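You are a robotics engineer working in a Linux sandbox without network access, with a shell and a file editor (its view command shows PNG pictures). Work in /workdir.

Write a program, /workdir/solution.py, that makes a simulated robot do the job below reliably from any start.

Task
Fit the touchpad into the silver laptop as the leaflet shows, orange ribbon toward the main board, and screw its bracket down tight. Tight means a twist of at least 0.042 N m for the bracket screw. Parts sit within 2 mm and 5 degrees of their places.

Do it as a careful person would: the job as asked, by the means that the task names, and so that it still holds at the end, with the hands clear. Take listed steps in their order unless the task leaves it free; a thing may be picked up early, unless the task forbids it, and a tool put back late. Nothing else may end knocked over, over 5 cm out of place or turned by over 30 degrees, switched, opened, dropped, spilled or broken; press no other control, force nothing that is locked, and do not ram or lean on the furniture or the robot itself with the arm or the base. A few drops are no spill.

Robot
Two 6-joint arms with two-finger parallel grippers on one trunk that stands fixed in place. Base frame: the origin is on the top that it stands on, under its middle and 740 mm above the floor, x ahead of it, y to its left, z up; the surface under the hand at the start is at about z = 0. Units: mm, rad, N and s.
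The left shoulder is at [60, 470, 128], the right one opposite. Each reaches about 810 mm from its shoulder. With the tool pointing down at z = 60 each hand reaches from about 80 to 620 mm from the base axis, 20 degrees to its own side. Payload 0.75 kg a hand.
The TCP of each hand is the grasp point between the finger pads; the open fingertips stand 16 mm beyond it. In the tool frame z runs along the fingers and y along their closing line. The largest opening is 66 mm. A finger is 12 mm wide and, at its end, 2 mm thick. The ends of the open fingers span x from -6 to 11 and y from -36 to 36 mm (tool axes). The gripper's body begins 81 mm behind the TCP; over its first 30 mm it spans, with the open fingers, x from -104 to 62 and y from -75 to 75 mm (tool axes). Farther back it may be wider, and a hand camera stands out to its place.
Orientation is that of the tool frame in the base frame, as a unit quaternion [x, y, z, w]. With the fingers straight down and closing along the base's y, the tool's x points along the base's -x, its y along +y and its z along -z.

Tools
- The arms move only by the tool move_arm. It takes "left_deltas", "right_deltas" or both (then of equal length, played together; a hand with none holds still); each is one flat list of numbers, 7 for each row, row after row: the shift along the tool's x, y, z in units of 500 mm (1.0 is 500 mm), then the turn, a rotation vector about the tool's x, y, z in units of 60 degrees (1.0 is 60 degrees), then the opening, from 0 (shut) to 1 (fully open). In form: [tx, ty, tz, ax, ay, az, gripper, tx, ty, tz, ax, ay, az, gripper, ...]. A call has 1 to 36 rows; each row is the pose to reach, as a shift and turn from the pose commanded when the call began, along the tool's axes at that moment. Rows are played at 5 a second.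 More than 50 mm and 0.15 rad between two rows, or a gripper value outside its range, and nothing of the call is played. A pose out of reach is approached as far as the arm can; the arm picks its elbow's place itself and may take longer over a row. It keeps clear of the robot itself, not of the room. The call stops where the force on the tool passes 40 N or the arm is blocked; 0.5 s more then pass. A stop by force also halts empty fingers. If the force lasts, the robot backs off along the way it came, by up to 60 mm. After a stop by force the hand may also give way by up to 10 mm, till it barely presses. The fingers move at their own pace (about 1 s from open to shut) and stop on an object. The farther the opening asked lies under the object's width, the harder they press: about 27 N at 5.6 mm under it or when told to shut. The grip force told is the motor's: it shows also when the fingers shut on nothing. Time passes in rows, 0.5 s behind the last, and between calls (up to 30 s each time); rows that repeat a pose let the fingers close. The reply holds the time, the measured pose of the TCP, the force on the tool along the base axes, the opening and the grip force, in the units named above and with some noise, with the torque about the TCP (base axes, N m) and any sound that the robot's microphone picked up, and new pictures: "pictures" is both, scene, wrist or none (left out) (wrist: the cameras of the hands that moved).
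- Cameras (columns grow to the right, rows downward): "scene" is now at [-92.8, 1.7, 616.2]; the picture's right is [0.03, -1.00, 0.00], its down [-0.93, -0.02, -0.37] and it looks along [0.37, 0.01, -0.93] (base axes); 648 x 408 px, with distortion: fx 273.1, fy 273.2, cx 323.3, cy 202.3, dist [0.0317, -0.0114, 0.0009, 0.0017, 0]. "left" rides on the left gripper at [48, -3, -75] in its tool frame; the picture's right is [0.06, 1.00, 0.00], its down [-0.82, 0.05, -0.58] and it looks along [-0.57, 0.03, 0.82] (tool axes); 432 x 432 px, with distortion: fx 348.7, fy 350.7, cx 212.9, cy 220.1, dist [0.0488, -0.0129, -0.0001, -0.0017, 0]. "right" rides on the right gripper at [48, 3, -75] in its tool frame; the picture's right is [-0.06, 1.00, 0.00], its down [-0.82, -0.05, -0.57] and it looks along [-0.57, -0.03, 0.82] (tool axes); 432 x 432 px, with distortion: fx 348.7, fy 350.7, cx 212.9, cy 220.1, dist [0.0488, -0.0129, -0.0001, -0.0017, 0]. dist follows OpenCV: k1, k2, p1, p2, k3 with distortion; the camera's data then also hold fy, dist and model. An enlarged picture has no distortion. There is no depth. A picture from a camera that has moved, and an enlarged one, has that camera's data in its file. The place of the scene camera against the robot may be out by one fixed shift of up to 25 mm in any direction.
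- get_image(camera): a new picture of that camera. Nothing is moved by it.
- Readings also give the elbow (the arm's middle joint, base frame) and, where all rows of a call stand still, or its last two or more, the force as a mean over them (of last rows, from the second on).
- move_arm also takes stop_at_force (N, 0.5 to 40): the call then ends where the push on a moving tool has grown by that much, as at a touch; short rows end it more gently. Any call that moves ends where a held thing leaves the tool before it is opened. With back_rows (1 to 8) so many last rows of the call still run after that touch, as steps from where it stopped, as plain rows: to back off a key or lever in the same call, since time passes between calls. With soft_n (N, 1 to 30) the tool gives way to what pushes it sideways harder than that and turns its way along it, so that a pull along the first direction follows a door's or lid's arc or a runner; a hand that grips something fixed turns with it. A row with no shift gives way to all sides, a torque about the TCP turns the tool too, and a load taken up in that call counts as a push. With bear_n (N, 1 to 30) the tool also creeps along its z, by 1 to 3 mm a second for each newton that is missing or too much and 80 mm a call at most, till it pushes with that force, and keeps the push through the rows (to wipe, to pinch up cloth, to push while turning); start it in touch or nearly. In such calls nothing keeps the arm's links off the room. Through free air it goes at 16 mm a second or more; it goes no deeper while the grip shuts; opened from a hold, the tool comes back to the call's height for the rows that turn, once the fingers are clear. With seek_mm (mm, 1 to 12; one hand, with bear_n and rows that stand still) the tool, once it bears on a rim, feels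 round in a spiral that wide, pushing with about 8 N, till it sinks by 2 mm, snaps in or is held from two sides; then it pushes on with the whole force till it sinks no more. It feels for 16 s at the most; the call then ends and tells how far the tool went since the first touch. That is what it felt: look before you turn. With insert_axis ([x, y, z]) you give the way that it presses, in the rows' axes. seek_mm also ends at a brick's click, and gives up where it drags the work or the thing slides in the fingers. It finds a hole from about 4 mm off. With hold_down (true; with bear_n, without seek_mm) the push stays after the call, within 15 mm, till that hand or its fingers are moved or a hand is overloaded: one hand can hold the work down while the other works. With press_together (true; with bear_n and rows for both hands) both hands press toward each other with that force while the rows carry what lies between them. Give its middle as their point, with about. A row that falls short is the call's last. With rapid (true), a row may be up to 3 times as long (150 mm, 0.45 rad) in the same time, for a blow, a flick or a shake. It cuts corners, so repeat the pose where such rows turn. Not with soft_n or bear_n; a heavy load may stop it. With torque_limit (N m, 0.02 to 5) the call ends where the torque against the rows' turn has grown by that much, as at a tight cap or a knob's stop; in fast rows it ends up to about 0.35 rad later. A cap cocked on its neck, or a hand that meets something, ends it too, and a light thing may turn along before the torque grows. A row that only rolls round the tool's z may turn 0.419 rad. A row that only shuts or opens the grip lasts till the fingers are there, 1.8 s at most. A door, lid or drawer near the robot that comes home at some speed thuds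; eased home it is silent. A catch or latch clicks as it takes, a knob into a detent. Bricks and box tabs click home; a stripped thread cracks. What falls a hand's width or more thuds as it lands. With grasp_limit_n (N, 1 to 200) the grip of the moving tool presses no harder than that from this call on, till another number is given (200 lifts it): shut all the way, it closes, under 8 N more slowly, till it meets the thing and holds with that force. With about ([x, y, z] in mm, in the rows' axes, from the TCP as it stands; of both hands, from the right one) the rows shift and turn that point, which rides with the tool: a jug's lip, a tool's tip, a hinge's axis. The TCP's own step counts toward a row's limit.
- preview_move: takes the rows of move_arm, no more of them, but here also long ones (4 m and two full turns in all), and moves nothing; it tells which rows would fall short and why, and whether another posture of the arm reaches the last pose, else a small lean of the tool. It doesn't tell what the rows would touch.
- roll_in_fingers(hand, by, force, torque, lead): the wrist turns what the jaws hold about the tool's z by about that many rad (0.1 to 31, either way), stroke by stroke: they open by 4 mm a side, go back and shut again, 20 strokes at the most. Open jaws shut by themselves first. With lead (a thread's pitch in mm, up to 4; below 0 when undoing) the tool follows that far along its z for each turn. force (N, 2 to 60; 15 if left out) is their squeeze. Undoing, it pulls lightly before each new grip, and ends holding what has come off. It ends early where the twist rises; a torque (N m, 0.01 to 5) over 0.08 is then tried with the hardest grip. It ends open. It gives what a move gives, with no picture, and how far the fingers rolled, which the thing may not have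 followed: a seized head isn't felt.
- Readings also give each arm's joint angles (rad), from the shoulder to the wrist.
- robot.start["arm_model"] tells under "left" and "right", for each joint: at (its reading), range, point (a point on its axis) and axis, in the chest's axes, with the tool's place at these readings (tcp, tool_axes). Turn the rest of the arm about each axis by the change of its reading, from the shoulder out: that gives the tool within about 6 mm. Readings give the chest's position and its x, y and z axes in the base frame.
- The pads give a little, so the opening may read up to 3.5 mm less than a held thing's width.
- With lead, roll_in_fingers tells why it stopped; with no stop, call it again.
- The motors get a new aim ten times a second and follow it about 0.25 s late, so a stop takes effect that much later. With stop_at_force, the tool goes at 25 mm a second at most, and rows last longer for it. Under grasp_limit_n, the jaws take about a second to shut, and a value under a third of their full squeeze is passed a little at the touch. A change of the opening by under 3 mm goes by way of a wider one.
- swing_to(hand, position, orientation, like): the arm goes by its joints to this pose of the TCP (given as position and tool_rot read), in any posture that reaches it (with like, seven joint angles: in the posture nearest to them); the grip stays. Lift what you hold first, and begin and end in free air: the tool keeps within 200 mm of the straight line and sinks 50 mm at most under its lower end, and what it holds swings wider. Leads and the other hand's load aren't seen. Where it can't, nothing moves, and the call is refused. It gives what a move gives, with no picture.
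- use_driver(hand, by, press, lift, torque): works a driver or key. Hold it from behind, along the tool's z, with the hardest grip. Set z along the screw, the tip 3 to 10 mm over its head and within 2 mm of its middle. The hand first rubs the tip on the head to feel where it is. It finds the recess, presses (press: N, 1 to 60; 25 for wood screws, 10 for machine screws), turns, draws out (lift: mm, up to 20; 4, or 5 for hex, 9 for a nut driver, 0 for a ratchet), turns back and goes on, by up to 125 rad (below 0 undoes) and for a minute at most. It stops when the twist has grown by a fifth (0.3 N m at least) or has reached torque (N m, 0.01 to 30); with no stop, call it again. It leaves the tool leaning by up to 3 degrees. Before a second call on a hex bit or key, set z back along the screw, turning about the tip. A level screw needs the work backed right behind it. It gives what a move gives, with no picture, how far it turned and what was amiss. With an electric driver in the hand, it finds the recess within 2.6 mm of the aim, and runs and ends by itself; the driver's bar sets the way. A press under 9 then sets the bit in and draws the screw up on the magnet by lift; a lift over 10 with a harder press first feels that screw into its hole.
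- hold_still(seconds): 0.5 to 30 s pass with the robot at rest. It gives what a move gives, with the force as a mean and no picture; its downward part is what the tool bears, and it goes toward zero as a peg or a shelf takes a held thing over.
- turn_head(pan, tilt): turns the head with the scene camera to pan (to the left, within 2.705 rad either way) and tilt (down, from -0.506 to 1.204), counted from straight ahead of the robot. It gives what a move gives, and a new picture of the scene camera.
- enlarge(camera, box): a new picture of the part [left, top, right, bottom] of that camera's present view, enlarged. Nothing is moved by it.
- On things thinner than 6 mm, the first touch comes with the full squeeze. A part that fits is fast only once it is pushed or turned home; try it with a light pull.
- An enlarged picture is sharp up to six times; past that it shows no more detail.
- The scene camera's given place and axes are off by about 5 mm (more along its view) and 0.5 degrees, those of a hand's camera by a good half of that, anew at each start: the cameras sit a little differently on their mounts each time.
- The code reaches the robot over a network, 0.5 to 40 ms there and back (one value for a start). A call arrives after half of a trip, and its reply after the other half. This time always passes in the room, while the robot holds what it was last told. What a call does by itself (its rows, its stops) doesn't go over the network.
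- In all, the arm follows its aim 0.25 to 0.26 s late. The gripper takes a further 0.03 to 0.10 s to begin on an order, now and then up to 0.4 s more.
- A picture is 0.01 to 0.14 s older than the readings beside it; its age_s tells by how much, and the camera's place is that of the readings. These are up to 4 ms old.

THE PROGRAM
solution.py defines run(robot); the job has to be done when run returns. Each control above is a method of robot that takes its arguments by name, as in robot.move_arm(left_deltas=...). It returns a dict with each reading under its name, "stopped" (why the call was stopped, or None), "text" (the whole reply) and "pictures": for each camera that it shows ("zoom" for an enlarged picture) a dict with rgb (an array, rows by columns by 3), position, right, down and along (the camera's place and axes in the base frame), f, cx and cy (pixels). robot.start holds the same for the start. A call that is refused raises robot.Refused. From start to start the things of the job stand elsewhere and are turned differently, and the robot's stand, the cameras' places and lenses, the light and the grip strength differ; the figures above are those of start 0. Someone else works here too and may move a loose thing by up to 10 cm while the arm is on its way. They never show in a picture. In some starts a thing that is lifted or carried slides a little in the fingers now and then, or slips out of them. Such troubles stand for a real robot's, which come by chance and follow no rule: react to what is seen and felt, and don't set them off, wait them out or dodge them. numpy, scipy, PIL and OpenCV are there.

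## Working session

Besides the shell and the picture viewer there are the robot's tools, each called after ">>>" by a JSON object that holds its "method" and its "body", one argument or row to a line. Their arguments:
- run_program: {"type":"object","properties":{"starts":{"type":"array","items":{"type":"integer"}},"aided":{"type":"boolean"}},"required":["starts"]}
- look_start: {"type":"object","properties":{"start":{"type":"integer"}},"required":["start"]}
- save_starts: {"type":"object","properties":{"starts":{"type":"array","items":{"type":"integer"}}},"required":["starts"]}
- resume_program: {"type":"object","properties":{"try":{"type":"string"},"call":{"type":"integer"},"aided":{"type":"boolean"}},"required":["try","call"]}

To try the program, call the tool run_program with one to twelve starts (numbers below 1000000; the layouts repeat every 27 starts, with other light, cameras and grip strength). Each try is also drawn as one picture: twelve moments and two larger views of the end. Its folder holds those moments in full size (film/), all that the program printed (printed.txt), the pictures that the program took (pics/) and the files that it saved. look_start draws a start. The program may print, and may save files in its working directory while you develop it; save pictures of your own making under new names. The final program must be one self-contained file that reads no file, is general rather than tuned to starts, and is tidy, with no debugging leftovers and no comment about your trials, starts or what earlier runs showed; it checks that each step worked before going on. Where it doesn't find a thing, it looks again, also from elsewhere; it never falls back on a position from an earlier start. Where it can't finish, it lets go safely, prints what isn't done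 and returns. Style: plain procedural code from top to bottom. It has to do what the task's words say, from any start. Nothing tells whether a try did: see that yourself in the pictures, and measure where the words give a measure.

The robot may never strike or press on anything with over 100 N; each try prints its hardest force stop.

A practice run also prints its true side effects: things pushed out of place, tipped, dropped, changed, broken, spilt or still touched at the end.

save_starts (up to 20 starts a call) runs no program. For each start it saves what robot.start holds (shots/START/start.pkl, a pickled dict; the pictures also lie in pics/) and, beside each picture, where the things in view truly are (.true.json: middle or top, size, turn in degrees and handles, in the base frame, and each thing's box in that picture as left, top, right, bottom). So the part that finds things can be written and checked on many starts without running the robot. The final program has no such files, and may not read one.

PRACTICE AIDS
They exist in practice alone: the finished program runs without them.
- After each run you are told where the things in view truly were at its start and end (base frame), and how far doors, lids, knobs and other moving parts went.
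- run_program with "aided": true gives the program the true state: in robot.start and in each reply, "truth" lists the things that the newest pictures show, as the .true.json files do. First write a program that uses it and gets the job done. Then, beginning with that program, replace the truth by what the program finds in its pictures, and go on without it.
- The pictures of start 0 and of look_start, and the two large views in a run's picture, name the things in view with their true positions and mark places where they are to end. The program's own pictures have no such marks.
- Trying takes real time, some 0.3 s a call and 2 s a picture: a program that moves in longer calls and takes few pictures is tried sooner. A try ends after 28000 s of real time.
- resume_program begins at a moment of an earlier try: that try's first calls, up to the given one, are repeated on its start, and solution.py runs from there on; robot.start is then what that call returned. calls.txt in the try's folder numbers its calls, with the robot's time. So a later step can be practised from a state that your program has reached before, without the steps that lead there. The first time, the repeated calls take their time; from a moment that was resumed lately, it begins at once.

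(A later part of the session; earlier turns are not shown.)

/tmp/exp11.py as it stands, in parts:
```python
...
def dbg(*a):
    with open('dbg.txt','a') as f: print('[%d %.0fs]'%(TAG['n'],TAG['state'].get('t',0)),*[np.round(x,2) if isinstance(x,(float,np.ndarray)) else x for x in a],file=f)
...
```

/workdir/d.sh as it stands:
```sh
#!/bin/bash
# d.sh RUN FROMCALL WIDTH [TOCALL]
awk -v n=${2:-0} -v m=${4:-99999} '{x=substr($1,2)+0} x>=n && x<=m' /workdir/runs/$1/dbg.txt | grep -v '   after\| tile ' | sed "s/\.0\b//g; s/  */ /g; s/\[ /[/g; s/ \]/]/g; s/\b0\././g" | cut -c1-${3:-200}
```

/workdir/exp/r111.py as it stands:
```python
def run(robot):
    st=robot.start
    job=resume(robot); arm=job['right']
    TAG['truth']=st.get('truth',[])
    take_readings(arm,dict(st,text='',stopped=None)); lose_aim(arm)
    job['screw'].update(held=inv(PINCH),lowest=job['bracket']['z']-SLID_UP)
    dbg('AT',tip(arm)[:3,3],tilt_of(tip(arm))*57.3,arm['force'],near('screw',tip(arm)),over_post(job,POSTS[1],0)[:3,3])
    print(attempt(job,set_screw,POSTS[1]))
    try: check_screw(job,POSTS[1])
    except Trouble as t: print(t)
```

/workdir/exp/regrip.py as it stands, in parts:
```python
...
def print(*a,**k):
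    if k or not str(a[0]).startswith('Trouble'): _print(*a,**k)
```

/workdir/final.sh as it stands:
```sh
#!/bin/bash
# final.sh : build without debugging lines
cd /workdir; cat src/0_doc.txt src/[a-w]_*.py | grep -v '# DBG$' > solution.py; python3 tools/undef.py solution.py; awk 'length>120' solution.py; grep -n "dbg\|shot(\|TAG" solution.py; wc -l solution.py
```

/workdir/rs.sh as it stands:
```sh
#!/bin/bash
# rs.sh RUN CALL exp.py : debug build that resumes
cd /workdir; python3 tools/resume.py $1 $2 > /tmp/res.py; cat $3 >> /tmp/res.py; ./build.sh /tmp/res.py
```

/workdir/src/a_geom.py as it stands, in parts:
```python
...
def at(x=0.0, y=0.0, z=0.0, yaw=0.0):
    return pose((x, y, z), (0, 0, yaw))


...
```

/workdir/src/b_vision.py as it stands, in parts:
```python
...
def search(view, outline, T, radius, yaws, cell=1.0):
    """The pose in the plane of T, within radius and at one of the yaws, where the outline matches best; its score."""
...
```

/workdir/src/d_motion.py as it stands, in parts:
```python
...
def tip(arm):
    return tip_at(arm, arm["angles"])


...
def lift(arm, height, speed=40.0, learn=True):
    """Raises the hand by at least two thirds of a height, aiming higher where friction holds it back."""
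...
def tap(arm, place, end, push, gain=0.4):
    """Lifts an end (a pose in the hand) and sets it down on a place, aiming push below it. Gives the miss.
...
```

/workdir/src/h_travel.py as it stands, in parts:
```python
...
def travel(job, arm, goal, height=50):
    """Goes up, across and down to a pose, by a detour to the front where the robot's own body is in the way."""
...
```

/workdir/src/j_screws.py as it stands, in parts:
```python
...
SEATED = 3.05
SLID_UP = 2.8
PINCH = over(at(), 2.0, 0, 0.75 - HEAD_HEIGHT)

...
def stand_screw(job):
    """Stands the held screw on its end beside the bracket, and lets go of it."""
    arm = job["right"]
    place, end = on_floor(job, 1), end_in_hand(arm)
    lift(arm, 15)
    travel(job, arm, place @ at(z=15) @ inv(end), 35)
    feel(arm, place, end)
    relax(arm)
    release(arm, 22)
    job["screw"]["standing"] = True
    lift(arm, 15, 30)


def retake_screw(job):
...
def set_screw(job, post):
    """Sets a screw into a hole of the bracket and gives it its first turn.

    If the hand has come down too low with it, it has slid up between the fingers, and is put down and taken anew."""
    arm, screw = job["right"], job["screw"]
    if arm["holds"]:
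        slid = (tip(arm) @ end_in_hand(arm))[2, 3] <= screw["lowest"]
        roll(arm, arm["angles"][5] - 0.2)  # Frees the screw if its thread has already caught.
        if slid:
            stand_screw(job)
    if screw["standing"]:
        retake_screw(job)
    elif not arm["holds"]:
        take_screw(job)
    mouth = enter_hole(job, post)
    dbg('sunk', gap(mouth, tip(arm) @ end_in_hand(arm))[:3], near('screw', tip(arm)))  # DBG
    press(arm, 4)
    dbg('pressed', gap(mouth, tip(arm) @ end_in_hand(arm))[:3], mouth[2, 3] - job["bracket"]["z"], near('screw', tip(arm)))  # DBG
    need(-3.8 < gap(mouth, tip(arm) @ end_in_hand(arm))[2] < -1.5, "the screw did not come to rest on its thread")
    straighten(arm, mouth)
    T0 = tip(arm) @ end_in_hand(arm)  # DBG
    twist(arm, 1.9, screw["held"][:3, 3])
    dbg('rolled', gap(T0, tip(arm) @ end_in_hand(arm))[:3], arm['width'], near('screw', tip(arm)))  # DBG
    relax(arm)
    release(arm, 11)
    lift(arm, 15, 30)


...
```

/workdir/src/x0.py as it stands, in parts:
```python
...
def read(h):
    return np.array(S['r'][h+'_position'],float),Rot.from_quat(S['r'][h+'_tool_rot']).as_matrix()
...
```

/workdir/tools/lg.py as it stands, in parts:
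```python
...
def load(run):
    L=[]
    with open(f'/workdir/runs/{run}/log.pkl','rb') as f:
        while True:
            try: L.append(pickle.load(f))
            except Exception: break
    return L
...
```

```bash
cd /workdir; ./d.sh 091_start115 170 150 209 | tail -28; python3 - <<'E'
from tools.vz import *
L=load('091_start115')
for l in L:
    if 192<=l['n']<=208 and 'right_position' in l:
        t=[(np.round(t['centre'],1).tolist(),t['tilt']) for t in l.get('truth',[]) if t['name'].endswith('screw') and t['centre'][1]>-120]
        print(l['n'],l['right_position'],l['right_gripper_width'],l['right_wrist_force'],t)
E
```

```text
[173 149s] locate screw .84 1 [-.14 .2 -.01 -. -. -.] @ [28.81 -174.29 16.74]
[174 150s] pinch 5.7 [-.17 .17 -.47] t0 [13, -184, 14] y-89 t4
[176 152s] DETOUR 0 [28.94 -171.72 26.2] [135.79 88.34 34.21]
[177 152s] DETOUR 40 [28.94 -171.72 26.2] [135.79 88.34 34.21]
[185 164s] locate screw 1 1 [-.05 -.08 . . . -.] @ [136.53 89.71 33.61]
[185 164s] held [2.05 -. -2.59] [123, 83, 30] y54 t7
[185 164s] locate hole .76 .98 [-1.81 -1.89 -.01 . . .] @ [138.75 95.49 14.59]
[186 166s] tap -4 [-.16 .37 5.87] .2 1.03
[187 169s] tap -4 [-.23 -.22 4.39] -1.1 .74
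[188 172s] tap 1 [.19 .12 .02] 1.7 .15
[189 174s] tap 1.58 [.28 -.14 .02] 2.1 .1
[189 174s] TROUBLE set_screw the screw has slid up between the fingers
[197 189s] tap -4 [.78 .13 3.12] 2.8 .01
[198 191s] tap -4 [-.23 -.81 3.92] 3.5 .35
[199 194s] tap 1 [-1.46 -.52 -1.23] 5.9 .16
[200 196s] tap 2.83 [.85 .43 -1.8] 10.5 .26
[201 199s] tap 3.4 [.53 1.07 -1.51] 8.1 .21
[202 201s] tap 3.11 [.04 -.06 -1.53] 6 .28
[208 206s] locate screw's head .66 .52 [-.3 2.55 -. -. -. -.] @ [163.8 -58. 17.5]
[208 206s] TROUBLE set_screw the screw that was put down does not stand upright
193 [138.0, 5.7, 49.8] 6.0 [1.5, 10.9, -1.7] [([139.0, 5.0, 37.0], 7)]
194 [150.9, -67.3, 51.4] 6.0 [1.3, 7.3, -1.8] [([148.0, -70.0, 38.0], 7)]
195 [152.0, -67.7, 50.3] 6.0 [-1.4, -0.1, 3.3] [([149.0, -70.0, 37.0], 7)]
196 [152.1, -68.5, 42.2] 6.0 [0.0, 0.1, 2.7] [([149.0, -72.0, 29.0], 7)]
197 [151.7, -67.6, 30.9] 6.0 [0.1, 0.8, 2.8] [([149.0, -70.0, 17.0], 7)]
198 [150.8, -68.4, 31.7] 6.0 [-0.2, 0.9, 3.5] [([148.0, -71.0, 18.0], 7)]
199 [149.5, -68.3, 26.6] 6.0 [-0.7, -0.4, 5.9] [([147.0, -71.0, 13.0], 7)]
200 [151.7, -67.4, 26.0] 6.0 [-0.4, 2.8, 10.5] [([149.0, -70.0, 13.0], 11)]
201 [151.4, -66.8, 26.3] 6.0 [-0.2, -0.3, 8.1] [([149.0, -69.0, 13.0], 11)]
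202 [151.0, -67.8, 26.3] 6.0 [0.2, -0.5, 6.0] [([148.0, -71.0, 13.0], 11)]
203 [150.9, -67.6, 26.2] 6.0 [-0.4, 0.6, 1.3] [([148.0, -70.0, 13.0], 11)]
204 [151.5, -67.8, 26.2] 21.8 [0.4, 0.8, 0.0] [([149.0, -67.0, 12.0], 65)]
205 [151.1, -70.3, 38.2] 21.8 [-0.3, 1.1, -6.1] [([149.0, -67.0, 12.0], 65)]
206 [151.3, -67.5, 38.5] 21.8 [1.0, 5.1, -2.6] [([149.0, -67.0, 12.0], 65)]
207 [151.1, -67.2, 38.7] 21.8 [0.2, 0.6, -3.6] [([149.0, -67.0, 12.0], 65)]
```

```bash
cd /workdir; ./d.sh 091_start117 236 150 266 | tail -26; python3 - <<'E'
import glob,re,numpy as np
rows=[]
for d in sorted(glob.glob('runs/0[6-9]*')):
    try: L=open(d+'/dbg.txt').read().split('\n')
    except Exception: continue
    for l in L:
        v=[float(x) for x in re.findall(r'-?\d+\.\d*',l)]
        if '] pressed ' in l and len(v)==4 and re.search(r' t(\d+)$',l):
            rows.append((d[5:],l.split()[0],v[2],v[3],int(re.search(r' t(\d+)$',l)[1]),l[l.rfind('['):]))
A=np.array([r[2:5] for r in rows]); print(len(A))
print('depth',np.percentile(A[:,0],[0,1,5,50,95,99,100]).round(2))
print('tilt',np.percentile(A[:,2],[50,80,90,95,99,100]))
for r in rows:
    if r[2]<-3.1 or r[2]>-1.6: print(*r)
E
```

```text
[241 244s] locate screw 1 .78 [-.07 -.15 . . . -.] @ [121.02 92.06 37.12]
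[241 244s] held [2.41 -. -2.76] [124, 83, 33] y97 t2
[241 244s] locate hole .77 1 [-1.37 -1.23 -. . -. -.] @ [122.62 97.62 14.6]
[242 246s] tap -4 [-.15 -.73 4.17] -.6 .71
[243 249s] tap 1 [-.15 -.02 .07] 1.9 .22
[244 252s] tap 1.53 [.04 .1 .04] -.2 .06
[245 254s] tap 1.9 [-.54 -.09 -1.58] 1.6 .08
[245 254s] sunk [-.54 -.09 -1.58] [125, 88, 17] y96 t0
[246 255s] pressed [-.45 -.08 -1.42] .04 [125, 88, 17] y96 t0
[246 255s] TROUBLE set_screw the screw did not come to rest on its thread
[252 259s] locate screw 1 .78 [.05 .11 . . . .] @ [120.59 92.61 38.12]
[252 259s] held [2.53 -. -2.76] [123, 83, 34] y89 t2
[252 259s] locate hole .79 1 [-3.97 -4.4 . . -. .] @ [120.02 94.45 14.6]
[253 262s] tap -4 [1.78 .22 7.06] -.5 1.21
[254 264s] tap -4 [.89 .34 4.22] -.4 .57
[255 267s] tap 1 [-.09 1.1 .94] .8 .23
[256 270s] tap .66 [-.5 .18 .8] -.1 .36
[257 272s] tap 1.9 [-.55 -.33 -1.24] -1 .59
[257 272s] sunk [-.55 -.33 -1.24] [122, 85, 18] y89 t1
[258 273s] pressed [-.15 -.46 -2.26] .8 [123, 84, 17] y89 t0
[260 274s] locate screw 1 1 [-.19 -.39 . -. -. .] @ [119.9 94.06 21.32]
[260 274s] held [2.1 . -2.76] [123, 84, 17] y89 t0
[261 282s] rolled [.13 .1 -.33] 5.6 [123, 85, 17] y-174 t0
[264 285s] STEP check screw 1 407
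365
depth [-6.03 -3.29 -2.48 -2.1  -1.81 -1.57 -0.91]
tilt [ 0.    0.    0.    0.    5.36 28.  ]
062_start35 [228 -1.13 -0.5 28 [125, 89, 18] y109 t28
063_start34 [400 -0.91 0.48 5 [124, -27, 19] y51 t5
073_start68 [221 -3.53 2.61 1 [153, -28, 19] y92 t1
074_start75 [410 -3.16 -1.28 0 [125, -29, 17] y99 t0
082_start97 [323 -1.14 -3.07 1 [153, 88, 18] y83 t1
085_start111 [242 -6.03 1.39 1 [155, -29, 19] y75 t1
086_start111 [267 -6.01 1.71 3 [155, -26, 20] y87 t3
087_start111 [483 -4.03 -0.87 1 [155, -27, 19] y78 t1
091_start117 [246 -1.42 0.04 0 [125, 88, 17] y96 t0
```

```bash
cd /workdir; python3 - <<'E'
from tools.ed import *
sub('j_screws.py','''    lift(arm, 15)
    travel(job, arm, place @''','''    travel(job, arm, place @''','''        if slid:
''','''        tap(arm, tip(arm), at(), -14, 0)
        if slid:
''')
E
sed -n 60,185p src/j_screws.py | grep -v DBG; ./rs.sh 084_start111 227 exp/r111.py
```

```text
    rack["screws"] = others + [x]
    place = at(x, 0, RACK_TO_HEAD, yaw_of(grasp) + np.pi)
    arm["opening"] = 22
    move(arm, rack["pose"] @ at(z=12) @ grasp, 80)
    view = look(arm, apply(rack["pose"] @ place, box(24, 24, -8, 0)))
    locate(rack, view, 4, slack=[5, 5, 1, 0.005, 0.005, 0.01])
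    head["pose"] = rack["pose"] @ place
    expect(job, rack, locate(head, view, 4))
    ridge = rack["pose"] @ at(aside, 0, -HEAD_HEIGHT) @ inv(rack["pose"]) @ head["pose"]
    feel_under_screw(job, view, ridge, HEAD_HEIGHT)
    pinch(arm, screw, inv(place) @ grasp, -WARM)
    rack.update(screws=others, outline=rack_outline(others))
    screw["lowest"] = job["bracket"]["z"] - SLID_UP
    lift(arm, 12, 20)


def over_post(job, post, height):
    """The frame at a height above one of the bracket's holes, turned so that the wrist has a full stroke ahead."""
    place = job["bracket"]["pose"] @ at(*post, height)
    return at(*place[:3, 3], bearing(job["right"], place) + STROKE)


def beside(job, place, distance):
    """A place on the bracket, from which the arm gets to the given one without swinging its shoulder."""
    way = distance * at(yaw=bearing(job["right"], place))[:3, 0]
    return min((pose(side * way) @ place for side in (-1, 1)), key=lambda T: apart(T, job["bracket"]["pose"]))


def on_floor(job, side):
    """One of two places on the laptop's plain floor, beyond the bracket's end that is nearer to the right arm."""
    return over_post(job, (100, 9 * side), -job["bracket"]["top"]) @ at(yaw=-STROKE)


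def stand_screw(job):
    """Stands the held screw on its end beside the bracket, and lets go of it."""
    arm = job["right"]
    place, end = on_floor(job, 1), end_in_hand(arm)
    travel(job, arm, place @ at(z=15) @ inv(end), 35)
    feel(arm, place, end)
    relax(arm)
    release(arm, 22)
    job["screw"]["standing"] = True
    lift(arm, 15, 30)


def retake_screw(job):
    arm, screw, head = job["right"], job["screw"], job["head"]
    head["pose"] = on_floor(job, 1) @ at(z=SCREW_LENGTH)
    move(arm, head["pose"] @ at(z=12) @ PINCH, 80)
    view = look(arm, apply(head["pose"], box(24, 24, -8, 0)))
    need(locate(head, view, 6), "the screw that was put down does not stand upright")
    feel_under_screw(job, view, on_floor(job, -1), SCREW_LENGTH)
    pinch(arm, screw, PINCH, -LIGHT)
    screw.update(standing=False, lowest=screw["pose"][2, 3] - SCREW_LENGTH + job["bracket"]["top"] - SLID_UP)
    lift(arm, 12, 20)


def look_past_screw(arm):
    """Follows the held screw's slide along the fingertips. Gives a view of it and of what lies ahead of it."""
    view = look(arm, apply(tip(arm) @ at(8), box(16, 14, 0, 0)), fingers=True)
    locate_in_hand(arm, view, 4, [4, 0.01, 0.01, 0.001, 0.001, 0.001])
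    return view


def enter_hole(job, post):
    """Brings the held screw's tip into a hole of the bracket. Gives the hole's mouth.

    A tap that misses may shift the laptop, so the hole is located anew after every second one."""
    arm, hole = job["right"], job["hole"]
    hole["pose"], top = over_post(job, post, 0), None
    goal = hole["pose"] @ at(8, 0, 14) @ inv(end_in_hand(arm))
    travel(job, arm, goal, 35 if apart(tip(arm), goal) > 20 else goal[2, 3])
    for shifts in np.array_split(spiral(2.6), 14):
        view, end = look_past_screw(arm), end_in_hand(arm)
        expect(job, job["bracket"], locate(hole, view, 7))
        top = top or feel(arm, beside(job, hole["pose"] @ at(1.7), 5.5), end)  # The fingers must clear the flange.
        need(top > job["screw"]["lowest"], "the screw has slid up between the fingers")
        mouth = along_sight(hole["pose"], view, top)
        if sink(arm, mouth, end, 0.7, 5, shifts):
            return mouth
        tap(arm, hole["pose"] @ at(8), end, -14, 0)
    raise Trouble("the screw did not go into its hole")


def straighten(arm, mouth):
    """If the screw has tipped in the fingers, bends the wrist bit by bit until its head is back over the mouth."""
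    for _ in range(9):
        look_past_screw(arm)
        along = tip(arm)[:2, 0]
        lean = gap(mouth, arm["holds"]["pose"])[:2] @ along
        if -1.6 < lean < 0.8:
            return
        aim = backward(arm["chain"], arm["aim"], arm["angles"])
        aim[3:5] -= np.linalg.solve(jacobian_at(arm, tip(arm)[:3, 3])[:2, 3:5], 1.2 * np.sign(lean) * along)
        send(arm, [forward(arm["chain"], aim)[0]] * 2)


def set_screw(job, post):
    """Sets a screw into a hole of the bracket and gives it its first turn.

    If the hand has come down too low with it, it has slid up between the fingers, and is put down and taken anew."""
    arm, screw = job["right"], job["screw"]
    if arm["holds"]:
        slid = (tip(arm) @ end_in_hand(arm))[2, 3] <= screw["lowest"]
        roll(arm, arm["angles"][5] - 0.2)  # Frees the screw if its thread has already caught.
        tap(arm, tip(arm), at(), -14, 0)
        if slid:
            stand_screw(job)
    if screw["standing"]:
        retake_screw(job)
    elif not arm["holds"]:
        take_screw(job)
    mouth = enter_hole(job, post)
    press(arm, 4)
    need(-3.8 < gap(mouth, tip(arm) @ end_in_hand(arm))[2] < -1.5, "the screw did not come to rest on its thread")
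    straighten(arm, mouth)
    twist(arm, 1.9, screw["held"][:3, 3])
    relax(arm)
    release(arm, 11)
```

>>> {"method": "resume_program", "body": {
  "try": "083_start111",
  "call": 284,
  "aided": true
}}

```text
start 111: the program ran to its end; ended at 399 s after 67 calls; force stops 0; side effects: none; picture: runs/092_start111/film.png
truly, at the start (base frame, mm): green touchpad middle [266.0, 362.0, 14.0], turned -85.0 degrees; touchpad bracket middle [176.0, 359.0, 16.0], turned -90.0 degrees; small screwdriver middle [326.0, -292.0, 76.0], turned -93.0 degrees; leaflet middle [496.0, -5.0, 133.0], turned -94.0 degrees; screwdriver stand middle [326.0, -292.0, 23.0], turned -93.0 degrees; silver laptop middle [208.0, 30.0, 10.0], turned -90.0 degrees; duct tape middle [530.0, -390.0, 24.0], turned -90.0 degrees; screw rack middle [87.0, -260.0, 7.0], turned -62.0 degrees; parts board middle [221.0, 361.0, 6.0], turned -88.0 degrees; mug middle [520.0, 430.0, 48.0], turned 60.0 degrees; blue drive carton middle [250.0, -560.0, 9.0], turned -95.0 degrees
truly, at the end (base frame, mm): green touchpad middle [139.0, 29.0, 11.0], turned -90.0 degrees; touchpad bracket middle [139.0, 29.0, 18.0], turned -90.0 degrees; bracket screw middle [125.0, 87.0, 17.0], turned -170.0 degrees; bracket screw middle [153.0, -29.0, 17.0], turned -177.0 degrees; silver laptop middle [208.0, 29.0, 10.0], turned -90.0 degrees; screw rack middle [87.0, -259.0, 7.0], turned -63.0 degrees; parts board middle [221.0, 361.0, 6.0], turned -88.0 degrees; screwdriver stand middle [326.0, -292.0, 23.0], turned -93.0 degrees; small screwdriver middle [326.0, -292.0, 76.0], turned -93.0 degrees; leaflet middle [496.0, -5.0, 133.0], turned -94.0 degrees; mug middle [520.0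, 430.0, 48.0], turned 60.0 degrees
Trouble: the screw has slid up between the fingers.
None
```

```bash
cd /workdir; ./d.sh 092_start111 0 150 | grep -v ' tap ' | head -30; cp old/final_083.py solution.py
```

```text
[227 282s] AT [155.16 -36.58 33.2] .5 [.3 2.4 2.4] [147, -35, 37] y76 t1 [162.99 -28.62 14.6]
[234 289s] locate screw 1 .22 [-.51 -.8 . . . -.] @ [157.45 -35.73 36.]
[234 289s] locate screw .91 1 [-1.56 -1.86 .01 . . -.] @ [156.4 -36.79 36.01]
[234 289s] held [-.41 -.3 -3.05] [149, -35, 37] y75 t1
[234 289s] locate hole .78 .9 [-.32 .96 -.01 . -. -.] @ [162.67 -27.66 14.59]
[240 304s] TROUBLE set_screw the screw has slid up between the fingers
[260 338s] locate screw's head .84 .97 [-.61 -2.87 -.01 . -. .] @ [157.24 -73.48 17.49]
[273 358s] locate screw .87 .99 [.11 .21 -.03 -. . -.] @ [157.45 -73.02 16.87]
[274 359s] pinch 5.7 [.26 -.32 -.03] t0 [148, -75, 13] y-84 t1
[274 359s] RETAKEN -.63
[280 370s] locate screw 1 1 [.02 .04 -. -. -. .] @ [158.49 -33.7 37.05]
[280 370s] held [1.79 . -3.01] [149, -35, 33] y77 t1
[280 370s] locate hole .78 .92 [-.02 1.23 -.01 . -. -.] @ [162.97 -27.39 14.59]
[284 380s] sunk [.04 .1 -1.68] [153, -29, 17] y83 t0
[285 381s] pressed [-.01 .14 -1.76] .25 [153, -29, 17] y85 t0
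[287 382s] locate screw 1 1 [-.34 -.54 -. -. -. -.] @ [162.79 -27.65 21.28]
[287 382s] held [1.16 .01 -3.01] [153, -29, 17] y84 t0
[288 390s] rolled [-.3 -.01 -.16] 5.3 [153, -29, 17] y-178 t0
[294 399s] locate bracket .38 .94 [-.19 .83 -.04 .28 .03 .19] @ [148.87 30.24 14.56]
[294 399s] locate screw's head .75 .95 [-.41 -.1 -.01 . . -.] @ [162.58 -27.85 20.29]
[294 399s] STARTED [-.41 -.1] [153, -29, 17] y-177 t0
```

```bash
cd /workdir; python3 - <<'E'
from tools.ed import *
sub('j_screws.py','''def retake_screw(job):
''','''def retake_screw(job):
    """Takes the screw that stands on the laptop's floor."""
''','SLID_UP = 2.8\n','SLID_UP = 2.8  # A held screw that seems to land this far under the bracket\'s top has slid up between the fingers.\n')
E
./final.sh; cp solution.py old/final_093.py; cp -r src old/src10; python3 -c "import ast;ast.parse(open('solution.py').read())"
```

```text
1598 solution.py
```

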